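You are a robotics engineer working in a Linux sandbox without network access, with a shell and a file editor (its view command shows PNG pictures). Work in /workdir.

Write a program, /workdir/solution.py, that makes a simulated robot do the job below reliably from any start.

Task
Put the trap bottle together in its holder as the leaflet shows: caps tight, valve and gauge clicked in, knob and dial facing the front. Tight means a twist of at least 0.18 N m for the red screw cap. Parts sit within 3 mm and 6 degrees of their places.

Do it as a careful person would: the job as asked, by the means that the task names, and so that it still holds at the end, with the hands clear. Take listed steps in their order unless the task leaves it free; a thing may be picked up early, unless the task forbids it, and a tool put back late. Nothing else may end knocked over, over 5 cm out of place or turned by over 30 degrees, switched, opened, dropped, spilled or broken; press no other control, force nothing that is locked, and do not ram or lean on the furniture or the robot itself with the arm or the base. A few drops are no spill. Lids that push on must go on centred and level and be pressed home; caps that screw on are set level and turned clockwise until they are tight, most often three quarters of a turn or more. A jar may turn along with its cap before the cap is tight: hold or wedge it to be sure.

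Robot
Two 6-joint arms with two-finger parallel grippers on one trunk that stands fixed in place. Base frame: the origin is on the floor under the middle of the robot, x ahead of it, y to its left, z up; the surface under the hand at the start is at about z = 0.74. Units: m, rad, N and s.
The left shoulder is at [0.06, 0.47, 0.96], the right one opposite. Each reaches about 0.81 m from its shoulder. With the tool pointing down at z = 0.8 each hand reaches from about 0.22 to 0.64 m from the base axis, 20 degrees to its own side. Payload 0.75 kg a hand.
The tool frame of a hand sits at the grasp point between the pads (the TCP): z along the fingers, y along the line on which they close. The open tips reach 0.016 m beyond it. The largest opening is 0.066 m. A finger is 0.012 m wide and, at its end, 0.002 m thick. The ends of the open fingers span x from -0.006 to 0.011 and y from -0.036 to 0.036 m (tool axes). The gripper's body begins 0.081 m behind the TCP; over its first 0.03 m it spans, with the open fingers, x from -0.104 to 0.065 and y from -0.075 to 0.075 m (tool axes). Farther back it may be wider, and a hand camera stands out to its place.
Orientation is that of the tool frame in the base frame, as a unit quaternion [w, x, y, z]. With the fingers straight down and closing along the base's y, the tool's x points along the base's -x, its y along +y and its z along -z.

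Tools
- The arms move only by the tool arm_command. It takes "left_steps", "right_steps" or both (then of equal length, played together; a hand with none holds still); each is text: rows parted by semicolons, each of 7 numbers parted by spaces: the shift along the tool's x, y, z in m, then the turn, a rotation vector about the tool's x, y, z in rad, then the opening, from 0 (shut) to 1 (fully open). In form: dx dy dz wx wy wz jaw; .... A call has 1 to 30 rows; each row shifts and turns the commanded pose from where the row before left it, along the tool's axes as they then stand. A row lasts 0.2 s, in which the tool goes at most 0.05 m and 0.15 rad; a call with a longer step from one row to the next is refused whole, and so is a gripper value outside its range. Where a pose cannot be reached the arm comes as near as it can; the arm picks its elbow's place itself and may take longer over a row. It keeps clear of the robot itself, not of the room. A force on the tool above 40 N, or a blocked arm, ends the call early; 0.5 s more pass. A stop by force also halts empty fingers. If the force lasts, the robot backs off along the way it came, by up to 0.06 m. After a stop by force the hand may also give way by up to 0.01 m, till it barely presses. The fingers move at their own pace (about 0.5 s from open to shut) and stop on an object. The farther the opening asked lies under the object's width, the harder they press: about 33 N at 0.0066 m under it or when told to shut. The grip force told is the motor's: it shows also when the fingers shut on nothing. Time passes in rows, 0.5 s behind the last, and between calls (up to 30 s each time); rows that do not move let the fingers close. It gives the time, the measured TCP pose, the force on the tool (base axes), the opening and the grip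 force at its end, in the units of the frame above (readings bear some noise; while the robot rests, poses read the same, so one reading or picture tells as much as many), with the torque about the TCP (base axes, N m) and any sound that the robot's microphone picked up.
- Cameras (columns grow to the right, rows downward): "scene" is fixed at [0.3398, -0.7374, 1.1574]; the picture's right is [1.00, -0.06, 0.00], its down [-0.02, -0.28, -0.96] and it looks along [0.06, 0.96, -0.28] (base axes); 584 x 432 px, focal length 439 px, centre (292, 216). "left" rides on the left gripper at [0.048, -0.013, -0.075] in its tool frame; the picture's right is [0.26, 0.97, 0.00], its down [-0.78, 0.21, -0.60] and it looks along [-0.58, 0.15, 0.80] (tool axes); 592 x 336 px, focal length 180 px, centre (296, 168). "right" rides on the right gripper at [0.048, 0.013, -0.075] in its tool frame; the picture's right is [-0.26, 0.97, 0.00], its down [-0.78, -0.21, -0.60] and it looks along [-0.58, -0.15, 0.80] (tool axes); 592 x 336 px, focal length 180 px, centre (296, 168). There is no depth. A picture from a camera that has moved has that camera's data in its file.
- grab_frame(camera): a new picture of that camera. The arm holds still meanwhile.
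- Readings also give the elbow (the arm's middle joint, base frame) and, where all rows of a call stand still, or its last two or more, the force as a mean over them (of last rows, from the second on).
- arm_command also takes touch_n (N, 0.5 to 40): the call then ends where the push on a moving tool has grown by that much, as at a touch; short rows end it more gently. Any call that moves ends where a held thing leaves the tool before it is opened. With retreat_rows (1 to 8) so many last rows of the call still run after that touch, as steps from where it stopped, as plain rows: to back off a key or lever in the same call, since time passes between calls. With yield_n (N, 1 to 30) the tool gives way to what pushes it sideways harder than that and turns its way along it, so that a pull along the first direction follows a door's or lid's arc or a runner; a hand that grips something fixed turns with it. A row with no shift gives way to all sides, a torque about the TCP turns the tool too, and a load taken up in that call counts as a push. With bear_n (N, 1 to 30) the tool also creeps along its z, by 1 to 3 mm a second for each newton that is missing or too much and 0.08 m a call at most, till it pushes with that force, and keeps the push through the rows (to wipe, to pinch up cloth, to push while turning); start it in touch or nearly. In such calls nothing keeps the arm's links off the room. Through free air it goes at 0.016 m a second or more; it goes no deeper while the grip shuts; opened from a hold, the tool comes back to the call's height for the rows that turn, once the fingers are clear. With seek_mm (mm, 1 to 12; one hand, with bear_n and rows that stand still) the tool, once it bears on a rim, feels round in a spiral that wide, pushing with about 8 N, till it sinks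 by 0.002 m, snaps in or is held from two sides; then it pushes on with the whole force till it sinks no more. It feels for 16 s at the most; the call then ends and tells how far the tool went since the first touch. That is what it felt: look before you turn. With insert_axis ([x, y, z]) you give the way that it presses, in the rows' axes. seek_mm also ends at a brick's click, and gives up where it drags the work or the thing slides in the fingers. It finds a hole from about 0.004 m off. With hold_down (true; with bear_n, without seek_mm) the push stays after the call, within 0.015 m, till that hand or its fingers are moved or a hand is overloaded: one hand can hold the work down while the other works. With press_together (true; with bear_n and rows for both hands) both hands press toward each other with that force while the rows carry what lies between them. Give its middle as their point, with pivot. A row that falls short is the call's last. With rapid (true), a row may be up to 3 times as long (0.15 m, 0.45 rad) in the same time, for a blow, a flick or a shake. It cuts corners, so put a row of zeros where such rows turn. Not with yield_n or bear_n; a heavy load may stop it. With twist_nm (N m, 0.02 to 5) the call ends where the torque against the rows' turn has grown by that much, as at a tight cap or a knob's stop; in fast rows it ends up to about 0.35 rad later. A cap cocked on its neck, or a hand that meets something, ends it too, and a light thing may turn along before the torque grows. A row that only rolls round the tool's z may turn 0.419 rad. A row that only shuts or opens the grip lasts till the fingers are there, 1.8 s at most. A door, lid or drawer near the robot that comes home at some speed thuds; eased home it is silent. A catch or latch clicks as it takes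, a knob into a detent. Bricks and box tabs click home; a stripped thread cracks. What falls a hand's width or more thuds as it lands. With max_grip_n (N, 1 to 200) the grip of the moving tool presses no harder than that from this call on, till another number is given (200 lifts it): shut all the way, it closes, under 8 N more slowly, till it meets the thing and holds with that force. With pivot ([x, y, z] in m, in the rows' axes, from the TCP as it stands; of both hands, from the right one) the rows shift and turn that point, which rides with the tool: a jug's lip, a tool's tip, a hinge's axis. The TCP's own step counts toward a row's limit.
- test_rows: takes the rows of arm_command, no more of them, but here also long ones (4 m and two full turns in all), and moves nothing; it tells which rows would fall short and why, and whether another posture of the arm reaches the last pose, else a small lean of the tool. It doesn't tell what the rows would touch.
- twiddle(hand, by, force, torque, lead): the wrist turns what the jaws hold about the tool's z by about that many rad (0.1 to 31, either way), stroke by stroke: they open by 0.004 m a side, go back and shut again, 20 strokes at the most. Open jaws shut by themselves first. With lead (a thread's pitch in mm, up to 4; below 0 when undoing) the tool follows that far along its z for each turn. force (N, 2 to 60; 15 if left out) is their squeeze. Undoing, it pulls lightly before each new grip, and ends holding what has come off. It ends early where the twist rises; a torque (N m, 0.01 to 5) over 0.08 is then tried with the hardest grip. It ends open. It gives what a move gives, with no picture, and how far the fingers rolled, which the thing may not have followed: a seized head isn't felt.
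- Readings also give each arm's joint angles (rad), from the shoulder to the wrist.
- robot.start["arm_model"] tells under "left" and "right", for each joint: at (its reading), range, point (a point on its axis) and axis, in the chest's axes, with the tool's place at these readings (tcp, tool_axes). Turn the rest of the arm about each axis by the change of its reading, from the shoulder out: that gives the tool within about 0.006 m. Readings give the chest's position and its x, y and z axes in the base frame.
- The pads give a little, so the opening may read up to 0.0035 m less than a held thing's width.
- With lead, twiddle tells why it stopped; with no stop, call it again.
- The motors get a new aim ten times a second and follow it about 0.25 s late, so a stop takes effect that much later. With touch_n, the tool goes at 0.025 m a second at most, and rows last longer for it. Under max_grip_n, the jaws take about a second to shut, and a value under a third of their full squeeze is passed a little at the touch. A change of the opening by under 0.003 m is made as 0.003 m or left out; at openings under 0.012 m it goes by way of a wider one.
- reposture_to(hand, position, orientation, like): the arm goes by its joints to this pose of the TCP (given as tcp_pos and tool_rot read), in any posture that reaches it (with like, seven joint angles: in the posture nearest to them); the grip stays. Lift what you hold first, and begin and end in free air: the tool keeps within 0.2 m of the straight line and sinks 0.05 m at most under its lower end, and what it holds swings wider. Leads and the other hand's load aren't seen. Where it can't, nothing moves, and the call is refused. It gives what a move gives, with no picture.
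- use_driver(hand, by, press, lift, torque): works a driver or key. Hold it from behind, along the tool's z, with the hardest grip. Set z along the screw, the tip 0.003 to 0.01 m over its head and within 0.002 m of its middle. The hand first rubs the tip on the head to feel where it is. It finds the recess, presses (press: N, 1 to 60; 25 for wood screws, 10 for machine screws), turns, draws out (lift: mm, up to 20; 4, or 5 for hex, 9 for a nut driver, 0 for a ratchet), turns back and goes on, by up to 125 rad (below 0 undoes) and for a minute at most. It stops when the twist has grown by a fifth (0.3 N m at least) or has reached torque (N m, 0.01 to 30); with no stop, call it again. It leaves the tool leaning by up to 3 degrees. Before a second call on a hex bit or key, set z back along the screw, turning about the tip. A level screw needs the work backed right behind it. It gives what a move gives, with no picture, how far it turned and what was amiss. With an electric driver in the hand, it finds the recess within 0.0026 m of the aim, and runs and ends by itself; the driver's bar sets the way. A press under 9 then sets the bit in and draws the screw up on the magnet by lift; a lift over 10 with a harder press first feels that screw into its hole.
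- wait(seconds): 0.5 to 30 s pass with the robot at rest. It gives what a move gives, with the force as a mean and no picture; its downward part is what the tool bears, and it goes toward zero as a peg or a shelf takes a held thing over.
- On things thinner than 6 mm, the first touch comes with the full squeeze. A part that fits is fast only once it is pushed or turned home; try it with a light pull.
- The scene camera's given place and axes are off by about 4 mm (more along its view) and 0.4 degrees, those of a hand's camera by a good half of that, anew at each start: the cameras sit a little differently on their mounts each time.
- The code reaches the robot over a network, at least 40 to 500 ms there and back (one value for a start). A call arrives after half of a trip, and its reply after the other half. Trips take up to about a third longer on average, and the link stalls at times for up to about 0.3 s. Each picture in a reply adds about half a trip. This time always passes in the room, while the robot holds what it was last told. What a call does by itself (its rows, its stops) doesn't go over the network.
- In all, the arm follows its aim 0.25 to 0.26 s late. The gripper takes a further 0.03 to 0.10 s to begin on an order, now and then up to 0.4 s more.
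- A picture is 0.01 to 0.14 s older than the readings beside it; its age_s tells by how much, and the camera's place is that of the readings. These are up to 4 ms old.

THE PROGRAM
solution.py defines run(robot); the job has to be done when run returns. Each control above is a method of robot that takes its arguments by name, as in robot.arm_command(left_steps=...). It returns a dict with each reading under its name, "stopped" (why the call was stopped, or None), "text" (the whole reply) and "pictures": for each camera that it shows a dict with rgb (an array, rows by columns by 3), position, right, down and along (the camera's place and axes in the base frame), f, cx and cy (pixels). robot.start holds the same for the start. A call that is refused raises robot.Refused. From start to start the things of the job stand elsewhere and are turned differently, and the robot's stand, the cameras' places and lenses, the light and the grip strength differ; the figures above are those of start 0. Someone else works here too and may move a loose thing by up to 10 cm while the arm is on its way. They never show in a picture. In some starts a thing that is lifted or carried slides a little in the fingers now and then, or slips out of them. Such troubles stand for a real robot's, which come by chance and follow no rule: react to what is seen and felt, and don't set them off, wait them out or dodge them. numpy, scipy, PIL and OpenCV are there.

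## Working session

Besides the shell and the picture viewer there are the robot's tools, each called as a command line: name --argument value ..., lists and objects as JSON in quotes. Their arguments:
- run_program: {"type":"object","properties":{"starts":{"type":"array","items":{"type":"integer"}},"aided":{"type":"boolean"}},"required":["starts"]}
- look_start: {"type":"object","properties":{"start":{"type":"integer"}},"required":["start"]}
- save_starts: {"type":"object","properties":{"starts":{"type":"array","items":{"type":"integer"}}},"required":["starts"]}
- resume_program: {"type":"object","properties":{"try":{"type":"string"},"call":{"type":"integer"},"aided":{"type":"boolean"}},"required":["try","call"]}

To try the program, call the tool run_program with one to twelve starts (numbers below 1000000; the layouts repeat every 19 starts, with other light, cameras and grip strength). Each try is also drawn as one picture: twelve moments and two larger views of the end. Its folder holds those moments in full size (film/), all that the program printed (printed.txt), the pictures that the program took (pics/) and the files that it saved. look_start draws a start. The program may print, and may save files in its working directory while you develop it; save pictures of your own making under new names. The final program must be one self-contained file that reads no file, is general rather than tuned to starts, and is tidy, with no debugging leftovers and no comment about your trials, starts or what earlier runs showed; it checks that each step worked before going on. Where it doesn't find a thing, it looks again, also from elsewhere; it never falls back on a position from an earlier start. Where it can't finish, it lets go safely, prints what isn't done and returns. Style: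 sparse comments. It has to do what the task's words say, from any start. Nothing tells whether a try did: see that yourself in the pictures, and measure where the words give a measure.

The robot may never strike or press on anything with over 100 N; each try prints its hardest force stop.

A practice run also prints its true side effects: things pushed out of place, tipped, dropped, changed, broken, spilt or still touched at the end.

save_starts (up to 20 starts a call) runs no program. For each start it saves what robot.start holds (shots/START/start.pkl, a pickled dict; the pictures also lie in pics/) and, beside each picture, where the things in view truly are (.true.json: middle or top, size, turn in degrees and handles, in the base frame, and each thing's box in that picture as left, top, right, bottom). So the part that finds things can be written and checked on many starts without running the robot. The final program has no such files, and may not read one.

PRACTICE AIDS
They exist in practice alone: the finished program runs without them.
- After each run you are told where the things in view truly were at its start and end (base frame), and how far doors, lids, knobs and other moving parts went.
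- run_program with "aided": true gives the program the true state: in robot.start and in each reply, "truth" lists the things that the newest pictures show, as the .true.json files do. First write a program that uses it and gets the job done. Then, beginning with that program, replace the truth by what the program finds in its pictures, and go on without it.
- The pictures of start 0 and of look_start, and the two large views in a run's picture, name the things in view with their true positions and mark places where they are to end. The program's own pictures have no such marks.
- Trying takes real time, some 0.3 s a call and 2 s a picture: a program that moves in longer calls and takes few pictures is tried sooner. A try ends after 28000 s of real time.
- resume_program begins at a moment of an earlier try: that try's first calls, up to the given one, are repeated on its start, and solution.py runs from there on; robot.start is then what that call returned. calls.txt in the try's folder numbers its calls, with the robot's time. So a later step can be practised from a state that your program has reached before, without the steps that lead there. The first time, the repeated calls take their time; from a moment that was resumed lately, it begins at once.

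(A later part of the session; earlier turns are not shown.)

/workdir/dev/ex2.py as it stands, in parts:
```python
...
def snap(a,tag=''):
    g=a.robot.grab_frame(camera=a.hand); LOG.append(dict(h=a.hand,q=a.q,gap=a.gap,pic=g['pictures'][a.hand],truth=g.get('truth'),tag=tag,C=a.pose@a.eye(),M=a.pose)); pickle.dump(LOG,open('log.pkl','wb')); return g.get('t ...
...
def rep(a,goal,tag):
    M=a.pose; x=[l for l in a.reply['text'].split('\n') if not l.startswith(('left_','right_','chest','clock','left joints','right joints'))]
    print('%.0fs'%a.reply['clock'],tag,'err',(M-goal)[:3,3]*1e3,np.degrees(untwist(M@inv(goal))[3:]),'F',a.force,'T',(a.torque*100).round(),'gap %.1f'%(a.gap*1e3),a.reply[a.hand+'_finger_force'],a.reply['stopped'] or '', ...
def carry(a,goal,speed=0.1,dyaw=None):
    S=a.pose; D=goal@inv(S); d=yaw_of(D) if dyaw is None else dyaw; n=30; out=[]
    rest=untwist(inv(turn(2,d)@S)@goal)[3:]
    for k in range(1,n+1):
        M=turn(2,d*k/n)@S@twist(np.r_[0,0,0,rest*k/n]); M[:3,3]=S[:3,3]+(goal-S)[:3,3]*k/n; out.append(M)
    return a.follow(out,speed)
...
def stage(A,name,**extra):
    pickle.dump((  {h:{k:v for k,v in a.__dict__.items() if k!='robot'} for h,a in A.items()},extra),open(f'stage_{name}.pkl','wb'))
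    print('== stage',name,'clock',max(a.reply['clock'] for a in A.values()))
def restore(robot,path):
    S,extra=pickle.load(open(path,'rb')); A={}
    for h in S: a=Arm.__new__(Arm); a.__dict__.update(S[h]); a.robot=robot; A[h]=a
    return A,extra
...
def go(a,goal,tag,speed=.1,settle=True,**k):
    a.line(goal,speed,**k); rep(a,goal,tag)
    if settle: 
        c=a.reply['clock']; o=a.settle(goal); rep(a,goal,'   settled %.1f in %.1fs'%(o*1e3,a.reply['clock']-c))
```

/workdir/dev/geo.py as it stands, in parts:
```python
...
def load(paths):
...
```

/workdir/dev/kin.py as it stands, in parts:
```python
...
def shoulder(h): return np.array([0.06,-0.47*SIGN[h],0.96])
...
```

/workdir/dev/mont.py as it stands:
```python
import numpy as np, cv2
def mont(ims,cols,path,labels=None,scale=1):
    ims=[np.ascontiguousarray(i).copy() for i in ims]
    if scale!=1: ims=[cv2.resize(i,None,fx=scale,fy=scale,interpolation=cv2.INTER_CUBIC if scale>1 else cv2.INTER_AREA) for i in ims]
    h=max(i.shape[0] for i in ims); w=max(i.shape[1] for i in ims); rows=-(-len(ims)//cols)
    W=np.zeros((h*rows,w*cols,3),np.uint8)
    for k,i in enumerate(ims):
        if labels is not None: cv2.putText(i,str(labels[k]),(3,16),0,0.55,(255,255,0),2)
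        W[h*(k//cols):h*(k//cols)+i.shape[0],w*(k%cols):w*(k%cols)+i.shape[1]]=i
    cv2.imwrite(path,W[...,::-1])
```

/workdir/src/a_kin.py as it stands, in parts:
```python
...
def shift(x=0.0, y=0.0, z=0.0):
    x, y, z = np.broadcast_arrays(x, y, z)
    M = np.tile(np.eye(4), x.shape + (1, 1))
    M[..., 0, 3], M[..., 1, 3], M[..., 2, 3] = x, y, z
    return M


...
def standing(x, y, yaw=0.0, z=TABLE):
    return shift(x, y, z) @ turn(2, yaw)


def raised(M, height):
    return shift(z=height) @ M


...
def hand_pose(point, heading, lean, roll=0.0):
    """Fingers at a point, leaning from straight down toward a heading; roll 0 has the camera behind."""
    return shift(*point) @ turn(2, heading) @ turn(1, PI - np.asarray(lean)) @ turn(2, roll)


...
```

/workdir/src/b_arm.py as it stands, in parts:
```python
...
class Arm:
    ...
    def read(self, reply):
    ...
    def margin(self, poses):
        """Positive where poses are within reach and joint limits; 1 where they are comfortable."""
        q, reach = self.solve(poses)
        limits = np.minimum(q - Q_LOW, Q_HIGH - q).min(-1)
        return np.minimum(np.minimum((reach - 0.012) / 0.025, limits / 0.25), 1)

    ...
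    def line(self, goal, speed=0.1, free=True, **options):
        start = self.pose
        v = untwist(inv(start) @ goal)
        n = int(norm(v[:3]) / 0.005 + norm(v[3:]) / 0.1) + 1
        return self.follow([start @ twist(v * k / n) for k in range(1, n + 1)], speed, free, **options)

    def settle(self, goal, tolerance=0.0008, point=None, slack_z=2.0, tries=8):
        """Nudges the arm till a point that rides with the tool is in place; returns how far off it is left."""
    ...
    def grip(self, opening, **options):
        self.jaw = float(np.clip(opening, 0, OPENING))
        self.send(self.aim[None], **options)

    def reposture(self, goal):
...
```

```bash
cd /workdir && head -30 runs/010_start5/printed.txt; tail -3 runs/010_start5/calls.txt; python3 -c "
import sys,pickle; sys.path.insert(0,'dev')
from mont import mont
L=pickle.load(open('runs/010_start5/log.pkl','rb'))
mont([e['pic']['rgb'] for e in L],3,'v/a.png',list(range(len(L))))"
```

```text
1.0 1.0 1.0
3s repo err [-1.  -3.   4.8] [ 0.2 -0.3 -0.4] F [-3.7 -3.1 -1.8] T [-1.  5. -4.] gap 66.0 0.0 
5s pre err [ 1.  -0.8  0.4] [ 0.2 -0.1  0.2] F [-0.6 -0.2  1.5] T [-3.  4. -3.] gap 44.9 0.1 
9s    settled 0.8 in 4.1s err [0.3 0.7 0.3] [ 0.1  0.  -0. ] F [ 4.3  2.2 -0.5] T [2. 0. 1.] gap 44.9 0.1 
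11s at err [-1.4 -1.3 -1.7] [-0.2 -0.1  0. ] F [-0.2 -0.2  1.5] T [0. 7. 3.] gap 44.9 0.1 
12s    settled 0.6 in 0.9s err [ 0.2  0.5 -0.3] [-0.1  0.4 -0.1] F [-3.8 -2.6  1. ] T [-5.  1. -7.] gap 44.9 0.0 
13s grip err [ 1.3  0.2 -0.6] [-0.   0.2 -0. ] F [-2.4 -1.7  0.7] T [6. 2. 4.] gap 26.9 31.4 
      bottle [0.485, -0.226, 0.81] -2.0 0 [0.74, 0.88]
15s lift err [-2.  -1.8 -7.7] [-0.6  0.7 -0. ] F [ 1.   0.7 -6.4] T [8. 0. 7.] gap 26.9 31.1 
16s    settled 0.4 in 1.5s err [-0.1  0.1  0.7] [ 0.  -0.1  0.1] F [-4.2 -3.  -5.1] T [ 7. -1. -5.] gap 26.9 31.3 
      bottle [0.484, -0.227, 0.831] -2.0 0 [0.761, 0.902]
[  1.9 -30.6 -18.6  -0.9   2.3  -0.5]
21s over err [0.9 1.3 2.1] [ 0.3 -0.2  0.1] F [-3.7 -2.8 -5. ] T [-7.  1.  2.] gap 26.9 31.1 
      bottle [0.458, -0.177, 0.833] -90.0 0 [0.762, 0.903]
23s down err [0.6 0.6 1.3] [ 0.1 -0.2  0.2] F [ 0.7 -0.7  0.9] T [-2. 20. -1.] gap 26.9 30.5 
      bottle [0.458, -0.178, 0.81] -90.0 0 [0.74, 0.88]
24s open err [ 1.   1.  -0.8] [ 0.2 -0.3  0.2] F [1.5 0.8 0.2] T [-4.  1. -1.] gap 44.5 0.0 
26s up err [2.3 2.4 9.4] [ 0.8 -0.9  0.1] F [-1.2 -0.4 -1.5] T [-5. -4.  2.] gap 44.5 0.1 
      bottle [0.458, -0.178, 0.81] -90.0 0 [0.74, 0.88]
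1.0 0.6007652853489102
30s repo err [-0.   1.4 -1.9] [-0.5  0.   0.1] F [4.1 2.2 0.1] T [-8.  2.  4.] gap 44.5 0.2 
30s pre err [ 0.6 -0.3  0.3] [-0.4 -0.6  0. ] F [1.9 0.5 1.3] T [-4.  5.  3.] gap 44.5 0.1 
30s    settled 0.7 in 0.0s err [ 0.6 -0.3  0.3] [-0.4 -0.6  0. ] F [1.9 0.5 1.3] T [-4.  5.  3.] gap 44.5 0.1 
32s at err [ 1.2 -1.1  0.8] [-0.1  0.2 -0.3] F [-0.3 -0.3  1.9] T [0. 0. 2.] gap 44.5 0.0 
33s    settled 0.6 in 0.8s err [ 0.3 -0.5  0.1] [ 0.4 -0.2  0. ] F [ 3.5  0.7 -0.4] T [-2. -4. -3.] gap 44.5 0.1 
34s grip err [-0.6 -0.2  0. ] [ 0.3 -0.1  0.1] F [ 1.8  0.2 -0.1] T [18. -9.  7.] gap 26.9 31.1 
      bottle [0.459, -0.178, 0.81] -90.0 0 [0.74, 0.88]
36s lift err [-2.8 -1.6 -6.4] [-0.5  0.3  0.3] F [ 0.5  0.2 -7.5] T [ 4. -6. -5.] gap 26.9 31.3 
38s lift err [-1.4 -0.5 -1.9] [-0.3  0.5  0.1] F [ 0.4  0.1 -8. ] T [  2. -10.  -2.] gap 26.9 30.9 
38s    settled 0.7 in 0.8s err [ 0.7 -0.  -0.5] [-0.1  0.1 -0.2] F [ 1.2  0.1 -6.6] T [-5. -1.  4.] gap 26.9 31.0 
56 52.5 s arm_command
57 52.6 s grab_frame
58 52.7 s grab_frame
```

View /workdir/v/a.png

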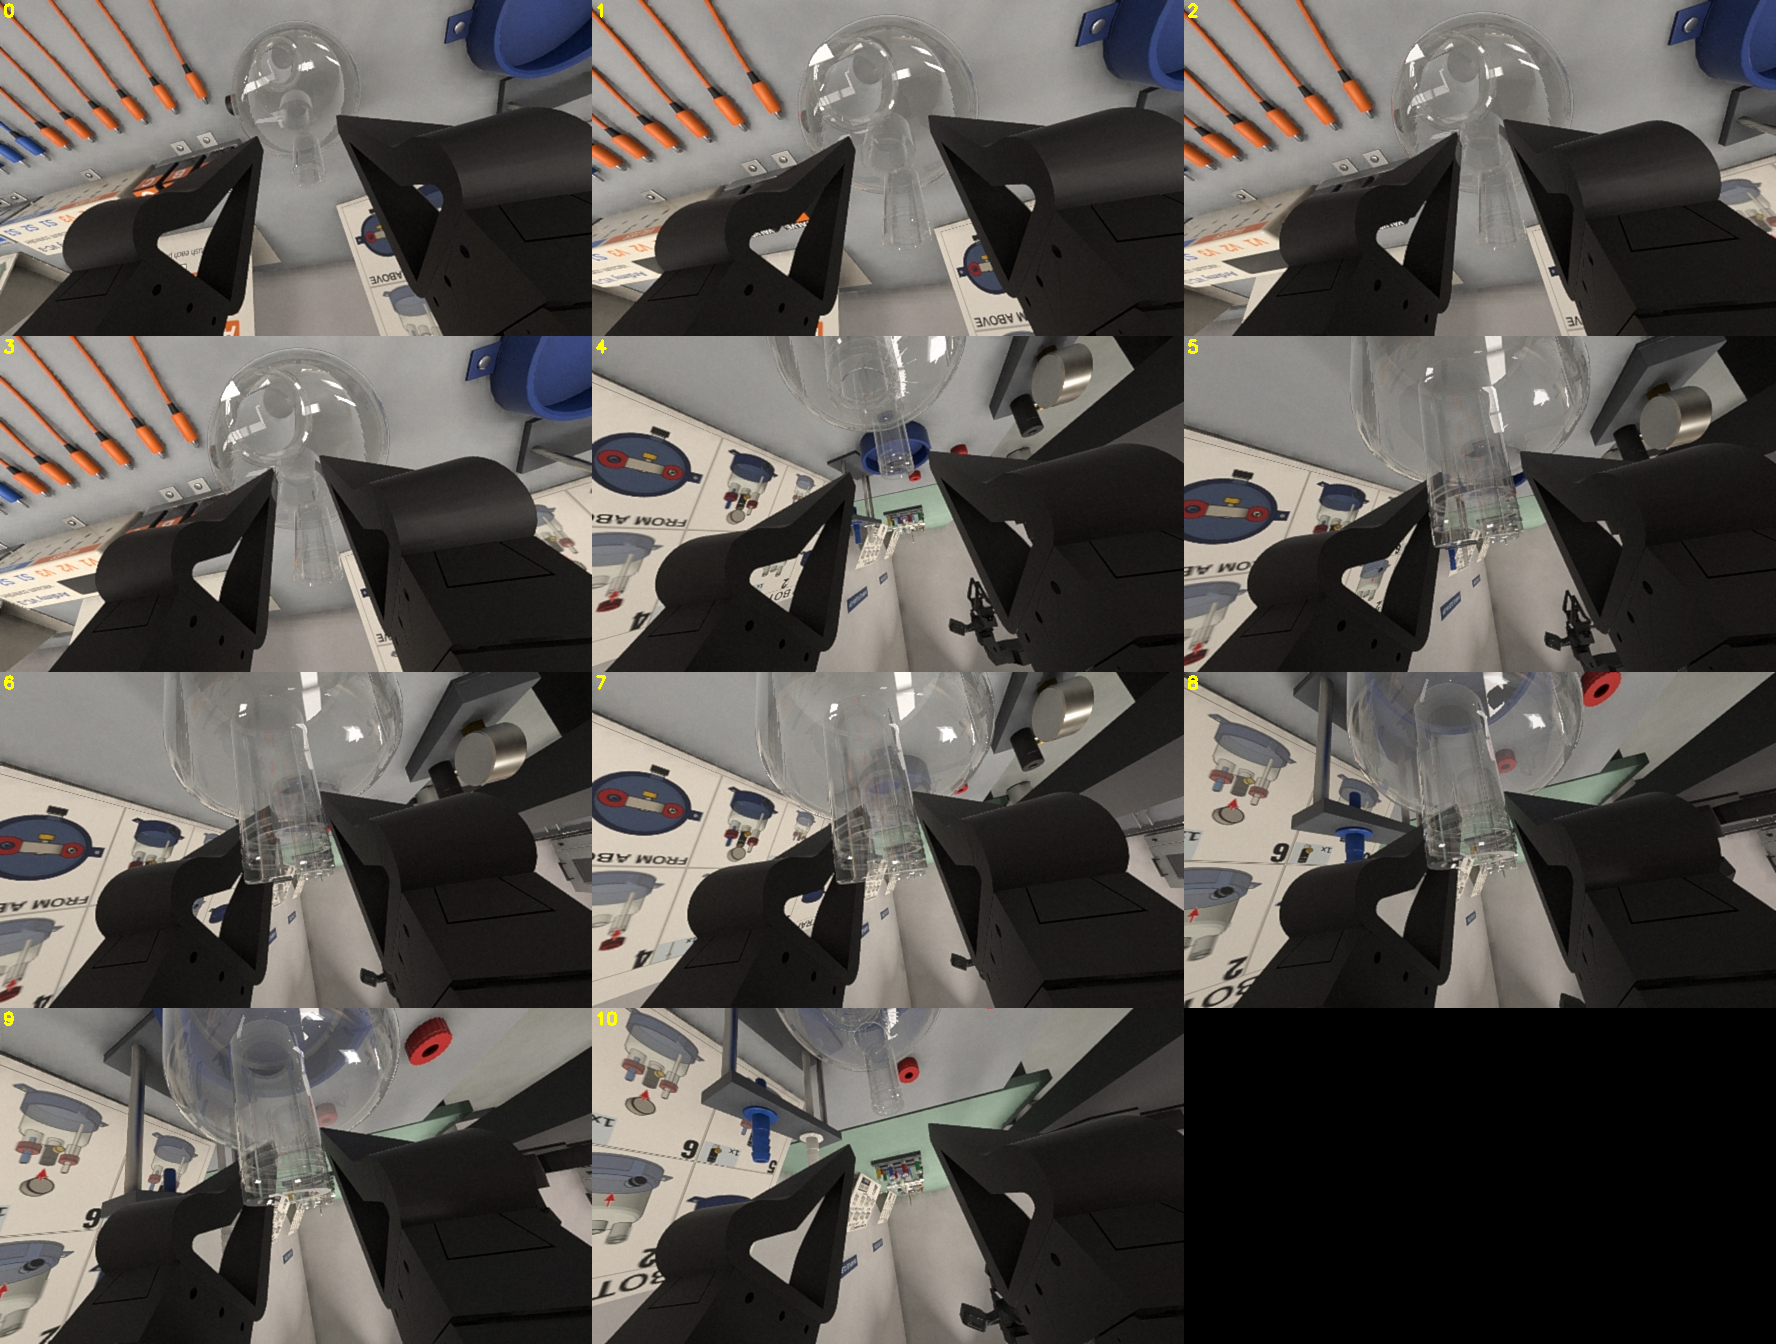

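```bash
cd /workdir && cat >> dev/ex2.py <<'EOF'
def show(robot,*names,cam='scene'):
    T=robot.grab_frame(camera=cam)['truth']
    for t in T:
        if any(n in t['name'] for n in names): print('      ',t['name'],t['centre'],t['yaw'],'tilt',t['tilt'],t['foot_top_z'])
    return T
EOF
cat > solution.py <<'EOF'
exec(open('/workdir/dev/ex2.py').read())
def run(robot):
    A,_=restore(robot,'/workdir/runs/010_start5/stage_seated.pkl'); a=A['left']; b=A['right']
    SEAT=standing(.4822,.0408,rad(180.5),.746); ST=standing(.5766,.089,rad(-167.6))
    V=hand_pose([.43,-.05,.96],rad(50),rad(45)); b.line(raised(b.pose,.04)); b.reposture(V); b.grip(.066); snap(b)
    for name,y,yn,lift in (('long',-.026,-.0375,.135),('short',.026,.0375,.05)):
        T0=ST@shift(0,y,.1306); T1=SEAT@shift(0,yn,.140)
        h0=np.arctan2(T0[1,3]-.47,T0[0,3]-.06); h1=np.arctan2(T1[1,3]-.47,T1[0,3]-.06)
        W=hand_pose(T0[:3,3]+[0,0,.025],h0,rad(55)); P=hand_pose(T1[:3,3]+[0,0,.025],h1,rad(55))
        print(name,a.margin(W),a.margin(raised(W,lift)),a.margin(raised(P,lift)),a.margin(P))
        a.reposture(raised(W,.07)); a.grip(.03); go(a,raised(W,.045),'pre'); snap(a)
        go(a,W,'at',.04); snap(a); a.grip(0); rep(a,W,'grip'); snap(a); show(robot,name)
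        go(a,raised(W,.02),'lift',.03,False); show(robot,name); go(a,raised(W,lift),'lift',.06,False); snap(a); show(robot,name)
        carry(a,raised(P,lift)); a.settle(raised(P,lift-.008),point=(inv(P)@T1@shift(z=-lift+.02))[:3,3]); rep(a,raised(P,lift-.008),'over'); snap(a); snap(b); show(robot,name)
        go(a,raised(P,.015),'down',.04); snap(a); snap(b); show(robot,name)
        go(a,raised(P,-.002),'down',.02,False,free=False); snap(a); snap(b); show(robot,name)
        a.grip(.03); rep(a,P,'open'); go(a,raised(P,.05),'up',settle=False); snap(a); snap(b); show(robot,name,'bottle')
    stage(A,'tubes')
EOF
```

```text
(no output)
```

resume_program --try "010_start5" --call 58 --aided true

```text
start 5: the program crashed; ended at 84 s after 32 calls; force stops 0; side effects: wb dip is still touched; picture: runs/011_start5/film.png
truly, at the start (base frame, m): three-neck bottle middle [0.484, -0.227, 0.81], turned -2.0 degrees; long dip tube middle [0.571, 0.114, 0.833], turned -78.0 degrees; short outlet tube middle [0.582, 0.064, 0.876], turned -78.0 degrees; red screw cap middle [0.452, 0.202, 0.749], turned 38.0 degrees; red screw cap middle [0.349, 0.12, 0.749], turned -97.0 degrees; vent valve middle [0.291, -0.027, 0.782], turned -85.0 degrees; vacuum gauge middle [0.304, -0.091, 0.789], turned -85.0 degrees; fitting block middle [0.302, -0.061, 0.753], turned -85.0 degrees; tube stand middle [0.577, 0.089, 0.806], turned -78.0 degrees; orange lead middle [0.359, -0.352, 0.743]; orange plug middle [0.451, -0.329, 0.746], turned 90.0 degrees; orange plug middle [0.451, -0.376, 0.746], turned 90.0 degrees; orange plug middle [0.451, -0.424, 0.746], turned 90.0 degrees; orange lead middle [0.359, -0.447, 0.743]
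truly, at the end (base frame, m): three-neck bottle middle [0.469, 0.041, 0.816], turned -89.0 degrees; long dip tube middle [0.485, 0.076, 0.866], turned -86.0 degrees; short outlet tube middle [0.582, 0.064, 0.876], turned -78.0 degrees; red screw cap middle [0.452, 0.202, 0.749], turned 38.0 degrees; red screw cap middle [0.349, 0.12, 0.749], turned -97.0 degrees; vent valve middle [0.291, -0.027, 0.782], turned -85.0 degrees; vacuum gauge middle [0.304, -0.091, 0.789], turned -85.0 degrees; tube stand middle [0.577, 0.089, 0.806], turned -78.0 degrees; fitting block middle [0.302, -0.061, 0.753], turned -85.0 degrees; leaflet middle [0.773, 0.022, 0.873], turned -79.0 degrees; orange plug middle [0.451, -0.329, 0.746], turned 90.0 degrees; orange lead middle [0.359, -0.352, 0.743]; orange plug middle [0.451, -0.376, 0.746], turned 90.0 degrees; orange plug middle [0.451, -0.424, 0.746], turned 90.0 degrees
long -0.97818797495112 0.4783523866439574 0.3448513654588852 -0.9132170575756899
62s pre err [-0.2  0.7 -0.8] [ 0.2  0.2 -0.1] F [0.6 0.6 1.8] T [4. 4. 1.] gap 29.9 0.1 
62s    settled 0.2 in 0.8s err [-0.   0.1 -0.4] [ 0.1 -0.1  0.1] F [-0.3  0.9 -0.7] T [2. 0. 0.] gap 29.9 0.1 
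65s at err [-0.  -0.1  0.3] [ 0.1 -0.2  0.1] F [ 0.4 -0.4  2.3] T [6. 7. 0.] gap 29.9 0.0 
65s    settled 0.2 in 0.0s err [-0.  -0.1  0.3] [ 0.1 -0.2  0.1] F [ 0.4 -0.4  2.3] T [6. 7. 0.] gap 29.9 0.0 
66s grip err [ 0.  -0.2  0. ] [ 0.1 -0.4 -0. ] F [ 0.9 -0.2  1.8] T [ 9.  4. -4.] gap 10.5 30.6 
       long dip tube [0.571, 0.114, 0.833] -78.0 tilt 1 [0.754, 0.912]
68s lift err [-1.4 -1.2 -0.4] [-0.3 -0.1 -0.3] F [-0.7  0.6 -2.2] T [-2. -7.  2.] gap 10.5 31.2 
       long dip tube [0.569, 0.113, 0.853] -78.0 tilt 0 [0.774, 0.932]
70s lift err [-3.7 -2.4  0.9] [-0.1  0.3 -1. ] F [-0.2  0.6 -2.8] T [ 3. -4.  0.] gap 10.5 31.1 
       long dip tube [0.567, 0.112, 0.97] -79.0 tilt 0 [0.89, 1.049]
79s over err [0.5 0.2 0.1] [-0.1 -0.   0.1] F [ 1.4 -0.5 -1.9] T [-3. -2. -6.] gap 10.5 31.0 
       long dip tube [0.483, 0.078, 0.977] -86.0 tilt 0 [0.898, 1.056]
84s down err [ 3.1 -1.4  2.7] [-0.7 -0.2  0.7] F [ 1.  -0.2  1.5] T [ 6.  4. -1.] gap 10.5 30.5 
Traceback (most recent call last):
  File "solution.py", line 15, in run
    go(a,raised(P,.015),'down',.04); snap(a); snap(b); show(robot,name)
    ~~^^^^^^^^^^^^^^^^^^^^^^^^^^^^^
  File "<string>", line 44, in go
  File "<string>", line 130, in settle
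  File "<string>", line 112, in follow
<run_path>.Failed: the left arm cannot follow its path
```

```bash
cd /workdir && cat > dev/t1.py <<'EOF'
exec(open('/workdir/dev/ex2.py').read())
A,_=restore(None,'/workdir/runs/010_start5/stage_seated.pkl'); a=A['left']
def scan(a,p,zs,roll=0):
    h0=np.arctan2(p[1]-a.shoulder[1,3],p[0]-.06); print(a.hand,p,'dist %.3f'%np.hypot(p[1]-a.shoulder[1,3],p[0]-.06))
    for lean in range(10,80,5):
        print(lean,' '.join('%5.1f'%min(a.margin(hand_pose([p[0],p[1],z],h0+rad(d),rad(lean),roll)) for z in zs) for d in range(0,80,10)))
scan(a,(.571,.114),np.linspace(.895,1.035,8))
scan(a,(.633,.322),np.linspace(.895,1.035,8))
scan(a,(.534,.031),np.linspace(.91,1.05,8))
scan(a,(.588,.088),np.linspace(.895,.95,8))
scan(a,(.482,.003),np.linspace(.88,.93,8))
EOF
python3 dev/t1.py
```

```text
left (0.571, 0.114) dist 0.623
10  -2.4  -2.4  -2.5  -2.6  -2.7  -2.8  -3.0  -3.2
15  -1.7  -1.7  -1.8  -2.0  -2.2  -2.4  -2.7  -3.0
20  -1.0  -1.0  -1.2  -1.4  -1.6  -2.0  -2.3  -2.8
25  -0.3  -0.4  -0.5  -0.8  -1.1  -1.5  -2.0  -2.5
30   0.4   0.3   0.1  -0.2  -0.6  -1.1  -1.7  -2.3
35   1.0   1.0   0.8   0.4  -0.1  -0.7  -1.3  -2.0
40   0.8   0.9   1.0   1.0   0.4  -0.2  -1.0  -1.8
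45   0.2   0.4   0.9   1.0   0.9   0.2  -0.7  -1.6
50  -0.4  -0.1   0.6   1.0   1.0   0.6  -0.3  -1.3
55  -1.0  -0.3   0.5   1.0   1.0   1.0  -0.1  -1.1
60  -1.0  -0.3   0.5   1.0   1.0   1.0   0.2  -0.9
65  -1.0  -0.2   0.7   1.0   1.0   1.0   0.5  -0.7
70  -0.9  -0.2   0.7   1.0   1.0   1.0   0.7  -0.5
75  -0.9   0.1   0.9   1.0   1.0   1.0   0.6  -0.4
left (0.633, 0.322) dist 0.592
10  -1.3  -1.3  -1.4  -1.4  -1.6  -1.7  -1.9  -2.1
15  -0.6  -0.6  -0.7  -0.9  -1.1  -1.3  -1.6  -1.9
20   0.1   0.1  -0.1  -0.3  -0.5  -0.9  -1.2  -1.7
25   0.8   0.7   0.6   0.3  -0.0  -0.4  -0.9  -1.4
30   1.0   1.0   1.0   0.9   0.5   0.0  -0.6  -1.2
35   1.0   1.0   1.0   1.0   1.0   0.4  -0.2  -0.9
40   0.5   0.7   1.0   1.0   1.0   0.9   0.1  -0.7
45  -0.1   0.2   0.7   1.0   1.0   1.0   0.4  -0.5
50  -0.7  -0.2   0.5   1.0   1.0   1.0   0.7  -0.2
55  -1.1  -0.3   0.5   1.0   1.0   1.0   1.0  -0.0
60  -1.0  -0.2   0.6   1.0   1.0   1.0   1.0   0.2
65  -1.0  -0.2   0.7   1.0   1.0   1.0   1.0   0.4
70  -0.9  -0.1   0.8   1.0   1.0   1.0   1.0   0.6
75  -0.9   0.1   1.0   1.0   1.0   1.0   1.0   0.5
left (0.534, 0.031) dist 0.646
10  -3.5  -3.5  -3.5  -3.6  -3.8  -3.9  -4.1  -4.3
15  -2.8  -2.8  -2.9  -3.0  -3.2  -3.5  -3.8  -4.1
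20  -2.1  -2.1  -2.3  -2.4  -2.7  -3.0  -3.4  -3.8
25  -1.4  -1.4  -1.6  -1.8  -2.2  -2.6  -3.1  -3.6
30  -0.7  -0.8  -0.9  -1.2  -1.7  -2.2  -2.7  -3.3
35  -0.0  -0.1  -0.3  -0.7  -1.1  -1.7  -2.4  -3.1
40   0.7   0.6   0.3  -0.1  -0.6  -1.3  -2.0  -2.8
45   0.6   0.8   1.0   0.5  -0.1  -0.9  -1.7  -2.6
50  -0.0   0.2   0.8   1.0   0.4  -0.5  -1.4  -2.4
55  -0.6  -0.2   0.6   1.0   0.8  -0.1  -1.1  -2.1
60  -1.0  -0.3   0.5   1.0   1.0   0.3  -0.8  -1.9
65  -1.0  -0.2   0.6   1.0   1.0   0.6  -0.5  -1.7
70  -1.0  -0.2   0.7   1.0   1.0   0.9  -0.3  -1.5
75  -0.9  -0.1   0.8   1.0   1.0   0.9  -0.1  -1.4
left (0.588, 0.088) dist 0.652
10  -2.2  -2.3  -2.3  -2.4  -2.6  -2.7  -2.9  -3.2
15  -1.6  -1.6  -1.7  -1.8  -2.0  -2.3  -2.6  -2.9
20  -0.9  -0.9  -1.0  -1.2  -1.5  -1.9  -2.3  -2.7
25  -0.2  -0.2  -0.4  -0.6  -1.0  -1.4  -1.9  -2.5
30   0.5   0.5   0.3  -0.1  -0.5  -1.0  -1.6  -2.3
35   1.0   1.0   0.9   0.5  -0.0  -0.6  -1.3  -2.1
40   1.0   1.0   1.0   1.0   0.5  -0.2  -1.0  -1.9
45   0.5   0.7   1.0   1.0   0.9   0.1  -0.8  -1.7
50  -0.1   0.2   0.8   1.0   1.0   0.5  -0.5  -1.5
55  -0.7  -0.2   0.6   1.0   1.0   0.8  -0.3  -1.4
60  -1.0  -0.3   0.5   1.0   1.0   0.9  -0.1  -1.3
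65  -0.9  -0.2   0.6   1.0   1.0   0.8   0.1  -1.2
70  -0.9   0.1   0.8   1.0   1.0   0.8   0.2  -1.1
75  -0.9   0.5   1.0   1.0   1.0   0.7   0.1  -1.0
left (0.482, 0.003) dist 0.629
10  -1.1  -1.2  -1.2  -1.3  -1.5  -1.6  -1.8  -2.1
15  -0.4  -0.5  -0.6  -0.7  -0.9  -1.2  -1.5  -1.8
20   0.2   0.2   0.1  -0.1  -0.4  -0.8  -1.2  -1.6
25   0.9   0.9   0.7   0.5   0.1  -0.3  -0.8  -1.4
30   1.0   1.0   1.0   1.0   0.6   0.1  -0.5  -1.2
35   1.0   1.0   1.0   1.0   1.0   0.5  -0.2  -1.0
40   0.7   0.9   1.0   1.0   1.0   0.8   0.0  -0.8
45   0.1   0.3   0.8   1.0   1.0   1.0   0.3  -0.7
50  -0.5  -0.1   0.6   1.0   1.0   1.0   0.5  -0.5
55  -1.0  -0.3   0.4   1.0   1.0   1.0   0.7  -0.4
60  -1.0  -0.3   0.5   1.0   1.0   1.0   0.7  -0.3
65  -0.8  -0.0   0.7   1.0   1.0   1.0   0.6  -0.2
70  -0.9   0.4   0.9   1.0   1.0   1.0   0.5  -0.2
75  -0.9   0.2   1.0   1.0   1.0   0.9   0.4  -0.4
```

```bash
cd /workdir && sed -i 's/h0,rad(55)/h0,rad(38)/; s/h1,rad(55)/h1,rad(38)/' solution.py
```

```text
(no output)
```

resume_program --try "010_start5" --call 58 --aided true

```text
start 5: the program ran to its end; ended at 109 s after 77 calls; force stops 0; side effects: none; picture: runs/012_start5/film.png
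truly, at the start (base frame, m): three-neck bottle middle [0.484, -0.227, 0.81], turned -2.0 degrees; long dip tube middle [0.571, 0.114, 0.833], turned -78.0 degrees; short outlet tube middle [0.582, 0.064, 0.876], turned -78.0 degrees; red screw cap middle [0.452, 0.202, 0.749], turned 38.0 degrees; red screw cap middle [0.349, 0.12, 0.749], turned -97.0 degrees; vent valve middle [0.291, -0.027, 0.782], turned -85.0 degrees; vacuum gauge middle [0.304, -0.091, 0.789], turned -85.0 degrees; fitting block middle [0.302, -0.061, 0.753], turned -85.0 degrees; tube stand middle [0.577, 0.089, 0.806], turned -78.0 degrees; orange lead middle [0.359, -0.352, 0.743]; orange plug middle [0.451, -0.329, 0.746], turned 90.0 degrees; orange plug middle [0.451, -0.376, 0.746], turned 90.0 degrees; orange plug middle [0.451, -0.424, 0.746], turned 90.0 degrees; orange lead middle [0.359, -0.447, 0.743]
truly, at the end (base frame, m): three-neck bottle middle [0.47, 0.04, 0.816], turned -90.0 degrees; long dip tube middle [0.484, 0.078, 0.852], turned -86.0 degrees; short outlet tube middle [0.483, 0.003, 0.895], turned -88.0 degrees; red screw cap middle [0.452, 0.202, 0.749], turned 38.0 degrees; red screw cap middle [0.349, 0.12, 0.749], turned -97.0 degrees; vent valve middle [0.291, -0.027, 0.782], turned -85.0 degrees; vacuum gauge middle [0.304, -0.091, 0.789], turned -85.0 degrees; tube stand middle [0.577, 0.089, 0.806], turned -77.0 degrees; fitting block middle [0.302, -0.061, 0.753], turned -85.0 degrees; leaflet middle [0.773, 0.022, 0.873], turned -79.0 degrees; orange plug middle [0.451, -0.329, 0.746], turned 90.0 degrees; orange lead middle [0.359, -0.352, 0.743]; orange plug middle [0.451, -0.376, 0.746], turned 90.0 degrees; orange plug middle [0.451, -0.424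, 0.746], turned 90.0 degrees
long dip tube [0.481, 0.078, 0.863] -86.0 tilt 0 [0.784, 0.942]
83s down err [ 2.4 -0.7  5.2] [-0.3 -0.7 -0.1] F [-1.   0.7  6.1] T [12. 16.  2.] gap 10.5 30.8 
       long dip tube [0.484, 0.078, 0.852] -86.0 tilt 1 [0.773, 0.931]
85s open err [ 2.2 -0.5  2.9] [-0.1 -0.8 -0.2] F [-0.8  0.5 -0.5] T [-1.  0. -2.] gap 29.6 0.0 
86s up err [-0.1 -0.3  1.2] [-0.3 -0.1  0.1] F [ 0.2  1.4 -2.7] T [-6. -2. -3.] gap 29.6 0.1 
       three-neck bottle [0.47, 0.04, 0.816] -90.0 tilt 0 [0.746, 0.886]
       long dip tube [0.484, 0.078, 0.852] -86.0 tilt 1 [0.773, 0.931]
short 1.0 1.0 1.0 1.0
90s pre err [-0.8 -1.4 -1. ] [-0.2  0.1 -0.1] F [ 0.2 -0.7  1.2] T [7. 2. 2.] gap 29.6 0.0 
91s    settled 0.7 in 0.8s err [-0.4  0.4 -0.6] [ 0.5  0.1 -0. ] F [ 0.5  0.7 -2.2] T [-2. -1. -2.] gap 29.6 0.0 
93s at err [-0.2 -0.5 -0.6] [ 0.2  0.3 -0. ] F [ 1.4 -1.3  1. ] T [4. 6. 8.] gap 29.6 0.0 
93s    settled 0.6 in 0.0s err [-0.2 -0.5 -0.6] [ 0.2  0.3 -0. ] F [ 1.4 -1.3  1. ] T [4. 6. 8.] gap 29.6 0.0 
94s grip err [ 0.6 -0.8 -1.9] [-0.2 -0.1  0.1] F [ 0.7 -1.3  5.4] T [ 7. 21. -5.] gap 10.5 30.7 
       short outlet tube [0.583, 0.062, 0.876] -78.0 tilt 0 [0.84, 0.912]
96s lift err [-0.8 -0.1 -2.3] [-0.2 -0.1  0.1] F [ 0.2 -1.1 -2.5] T [-6. -4.  2.] gap 10.5 31.1 
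       short outlet tube [0.582, 0.064, 0.896] -78.0 tilt 0 [0.86, 0.932]
97s lift err [-0.3  0.5  0.7] [-0.1  0.  -0.1] F [-0.7  1.  -3.2] T [-3. -5.  3.] gap 10.5 31.1 
       short outlet tube [0.582, 0.064, 0.929] -78.0 tilt 0 [0.893, 0.965]
102s over err [0.3 0.4 0.8] [ 0.  -0.1  0.1] F [-0.7  0.4 -1.8] T [ 5. -1. -7.] gap 10.5 30.8 
       short outlet tube [0.483, 0.003, 0.937] -88.0 tilt 0 [0.901, 0.973]
104s down err [-0.1  0.2 -1. ] [-0.4  0.1  0.2] F [ 0.  -0.8  2.2] T [3. 6. 0.] gap 10.5 30.9 
104s    settled 0.6 in 0.0s err [-0.1  0.2 -1. ] [-0.4  0.1  0.2] F [ 0.  -0.8  2.2] T [3. 6. 0.] gap 10.5 30.9 
       short outlet tube [0.483, 0.003, 0.907] -88.0 tilt 0 [0.871, 0.944]
106s down err [0.4 0.1 3.1] [-0.1 -0.3 -0.1] F [-2.5  2.9  3.6] T [-12.  -1.   2.] gap 10.5 31.1 
       short outlet tube [0.483, 0.003, 0.895] -88.0 tilt 0 [0.859, 0.931]
107s open err [ 1.  -0.4  1.6] [-0.3 -0.5 -0.1] F [ 1.6 -1.9  0.4] T [2. 4. 2.] gap 29.6 0.0 
109s up err [-0.4  0.   0.1] [-0.3 -0.2  0.1] F [-0.2  0.4 -2.6] T [-3. -5. -2.] gap 29.6 0.0 
       three-neck bottle [0.47, 0.04, 0.816] -90.0 tilt 0 [0.746, 0.886]
       short outlet tube [0.483, 0.003, 0.895] -88.0 tilt 0 [0.859, 0.931]
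== stage tubes clock 108.8
```

```bash
cd /workdir && head -26 runs/012_start5/printed.txt | cut -c1-150; tail -1 runs/012_start5/calls.txt; cat > dev/see.py <<'EOF'
import sys,pickle; sys.path.insert(0,'/workdir/dev')
from mont import mont
L=pickle.load(open('/workdir/runs/%s/log.pkl'%sys.argv[1],'rb'))
I=[int(x) for x in sys.argv[2:]] or list(range(len(L)))
mont([L[i]['pic']['rgb'] for i in I],3,'/workdir/v/a.png',['%d %s %s'%(i,L[i]['h'],L[i]['tag']) for i in I])
print(len(L))
EOF
python3 dev/see.py 012_start5 1 2 4 5 6 7 8 9 10 11 12 24
```

```text
long 1.0 1.0 1.0 0.7458481091554969
61s pre err [-0.4 -0.2 -0.2] [ 0.1  0.2 -0.2] F [ 0.4 -1.   2.2] T [0. 6. 1.] gap 29.9 0.1 
61s    settled 0.5 in 0.0s err [-0.4 -0.2 -0.2] [ 0.1  0.2 -0.2] F [ 0.4 -1.   2.2] T [0. 6. 1.] gap 29.9 0.1 
63s at err [0.2 0.8 0. ] [0.  0.1 0.2] F [ 0.7 -1.1  1.5] T [ 5.  8. -1.] gap 29.9 0.1 
64s    settled 0.8 in 0.8s err [ 0.6 -0.4  0.4] [-0.4 -0.2  0.1] F [ 0.5 -0.4 -0.2] T [-4. -3.  5.] gap 29.9 0.0 
65s grip err [ 0.2 -0.7  0.3] [-0.4 -0.1 -0. ] F [-0.  -0.5 -0.1] T [-1. -4.  4.] gap 10.5 30.9 
       long dip tube [0.571, 0.114, 0.833] -78.0 tilt 0 [0.754, 0.912]
67s lift err [ 0.1  0.8 -1.6] [ 0.1 -0.   0.3] F [ 0.3 -0.5 -2.7] T [-2. -5.  0.] gap 10.5 31.2 
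       long dip tube [0.571, 0.116, 0.851] -78.0 tilt 1 [0.772, 0.93]
70s lift err [-1.9 -1.8  0.5] [-0.4  0.3 -0.2] F [ 0.9  0.6 -2.5] T [-4. -3.  1.] gap 10.5 31.2 
       long dip tube [0.569, 0.114, 0.968] -78.0 tilt 0 [0.889, 1.048]
75s over err [ 0.1 -0.2 -0. ] [-0.1 -0.  -0. ] F [ 0.8 -1.1 -0.1] T [-3. 10.  2.] gap 10.5 30.7 
       long dip tube [0.483, 0.079, 0.976] -86.0 tilt 0 [0.897, 1.055]
79s down err [ 1.3  0.  -1.1] [-0.1  0.1  0.2] F [-0.3 -0.4  1.3] T [3. 2. 1.] gap 10.5 31.4 
81s    settled 0.6 in 1.6s err [-0.4 -0.2 -0.8] [-0.1  0.3 -0.2] F [-4.5  3.3 -0.8] T [-3. -5.  2.] gap 10.5 31.0 
       long dip tube [0.481, 0.078, 0.863] -86.0 tilt 0 [0.784, 0.942]
83s down err [ 2.4 -0.7  5.2] [-0.3 -0.7 -0.1] F [-1.   0.7  6.1] T [12. 16.  2.] gap 10.5 30.8 
       long dip tube [0.484, 0.078, 0.852] -86.0 tilt 1 [0.773, 0.931]
85s open err [ 2.2 -0.5  2.9] [-0.1 -0.8 -0.2] F [-0.8  0.5 -0.5] T [-1.  0. -2.] gap 29.6 0.0 
86s up err [-0.1 -0.3  1.2] [-0.3 -0.1  0.1] F [ 0.2  1.4 -2.7] T [-6. -2. -3.] gap 29.6 0.1 
       three-neck bottle [0.47, 0.04, 0.816] -90.0 tilt 0 [0.746, 0.886]
       long dip tube [0.484, 0.078, 0.852] -86.0 tilt 1 [0.773, 0.931]
short 1.0 1.0 1.0 1.0
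90s pre err [-0.8 -1.4 -1. ] [-0.2  0.1 -0.1] F [ 0.2 -0.7  1.2] T [7. 2. 2.] gap 29.6 0.0 
91s    settled 0.7 in 0.8s err [-0.4  0.4 -0.6] [ 0.5  0.1 -0. ] F [ 0.5  0.7 -2.2] T [-2. -1. -2.] gap 29.6 0.0 
93s at err [-0.2 -0.5 -0.6] [ 0.2  0.3 -0. ] F [ 1.4 -1.3  1. ] T [4. 6. 8.] gap 29.6 0.0 
135 109.1 s grab_frame
25
```

View /workdir/v/a.png

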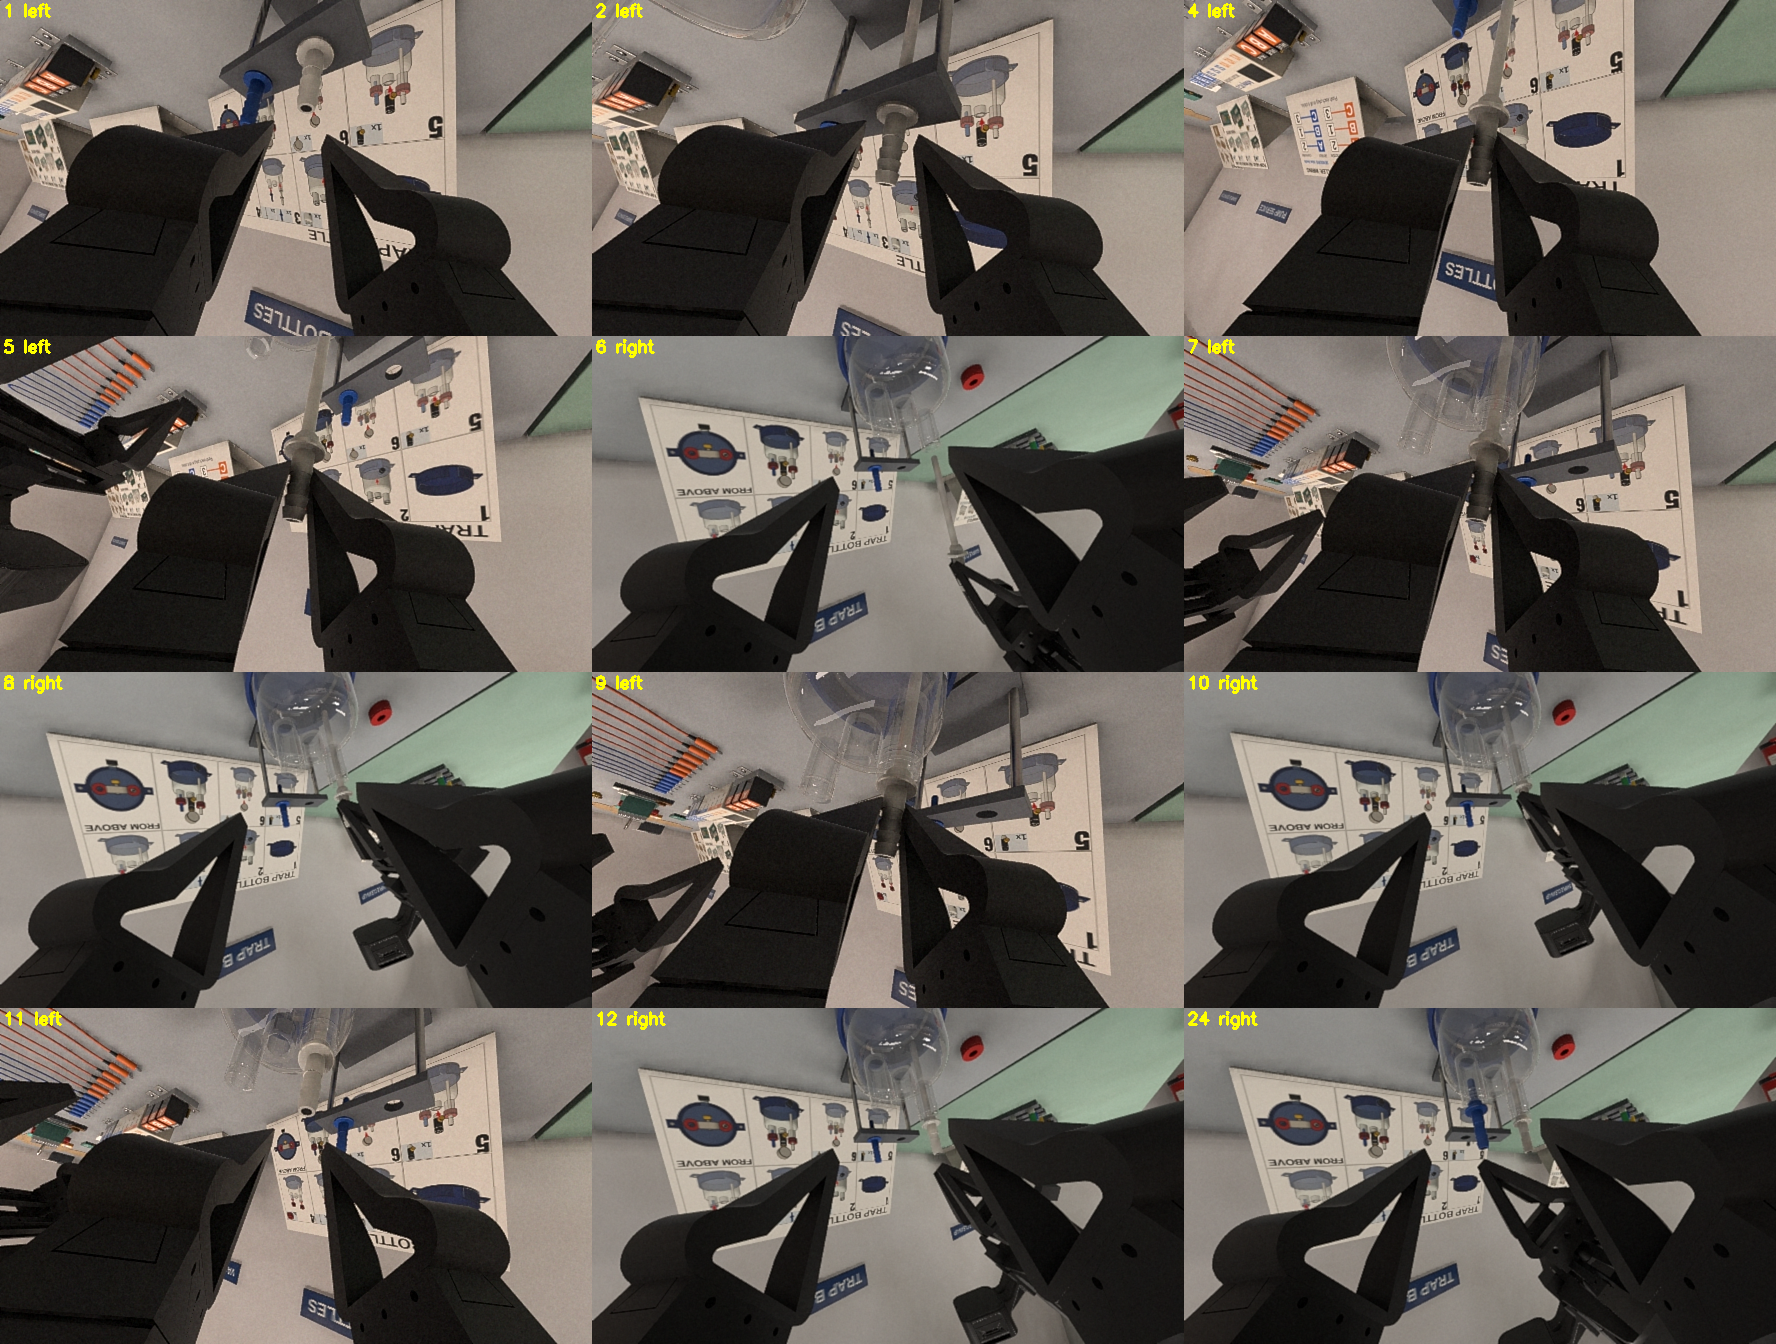

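```bash
cd /workdir && cat > dev/zoom.py <<'EOF'
import sys,pickle; sys.path.insert(0,'/workdir/dev')
import numpy as np,cv2
from mont import mont
def crop(e,P,half=45,scale=6,marks=(),gain=1.0):
    C=e['C']; f=e['pic']['f']; c=np.array([e['pic']['cx'],e['pic']['cy']])
    pr=lambda P:(lambda p:p[...,:2]/p[...,2:]*f+c)((np.asarray(P)-C[:3,3])@C[:3,:3])
    u=pr(P); o=np.round(u-half)
    M=np.array([[scale,0,-(o[0]-.5)*scale-.5],[0,scale,-(o[1]-.5)*scale-.5]],float)
    im=cv2.warpAffine(np.clip(e['pic']['rgb']*gain,0,255).astype(np.uint8),M,(2*half*scale,2*half*scale),flags=cv2.INTER_CUBIC)
    for m,col in marks:
        for p in (pr(m)-o)*scale: cv2.circle(im,(int(p[0]),int(p[1])),1,col,-1)
    return im
def ring(c,r,z,n=40):
    a=np.arange(n)*2*np.pi/n; return np.stack([c[0]+r*np.cos(a),c[1]+r*np.sin(a),0*a+z],1)
def side(e,P,w=.03,h=.04,res=1e-4,gain=1.0):
    """picture resampled on the vertical plane through P facing the camera, with a 5 mm grid"""
    C=e['C']; f=e['pic']['f']; c=np.array([e['pic']['cx'],e['pic']['cy']])
    d=np.asarray(P)-C[:3,3]; u=np.cross(d,[0,0,1]); u/=np.linalg.norm(u)
    X,Z=np.meshgrid(np.arange(-w,w,res),np.arange(h,-h,-res)); W=P+X[...,None]*u+Z[...,None]*np.array([0,0,1])
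    p=(W-C[:3,3])@C[:3,:3]; m=(p[...,:2]/p[...,2:]*f+c-.5).astype(np.float32)
    im=cv2.remap(np.clip(e['pic']['rgb']*gain,0,255).astype(np.uint8),m,None,cv2.INTER_CUBIC)
    s=int(round(.005/res)); im[::s,::s]=(255,255,0)
    for i in range(0,im.shape[0],s):
        for j in range(0,im.shape[1],s): cv2.circle(im,(j,i),1,(255,255,0),-1)
        cv2.putText(im,'%.3f'%(P[2]+h-i*res),(0,i+4),0,.4,(0,255,255),1)
    return im,np.degrees(np.arctan2(-d[2],np.hypot(*d[:2])))
EOF
python3 - <<'EOF'
import sys; sys.path.insert(0,'/workdir/dev')
from zoom import *
L=pickle.load(open('/workdir/runs/012_start5/log.pkl','rb'))
ims=[];lab=[]
for i,P in ((2,(.571,.114,.87)),(5,(.483,.079,1.015)),(9,(.484,.078,.89)),(11,(.484,.078,.89)),(21,(.483,.003,.89)),(14,(.582,.064,.87))):
    im,el=side(L[i],np.array(P),h=.03,gain=1.3); ims.append(im); lab.append('      %d el %.0f'%(i,el))
mont(ims,3,'/workdir/v/a.png',lab)
EOF
```

```text
(no output)
```

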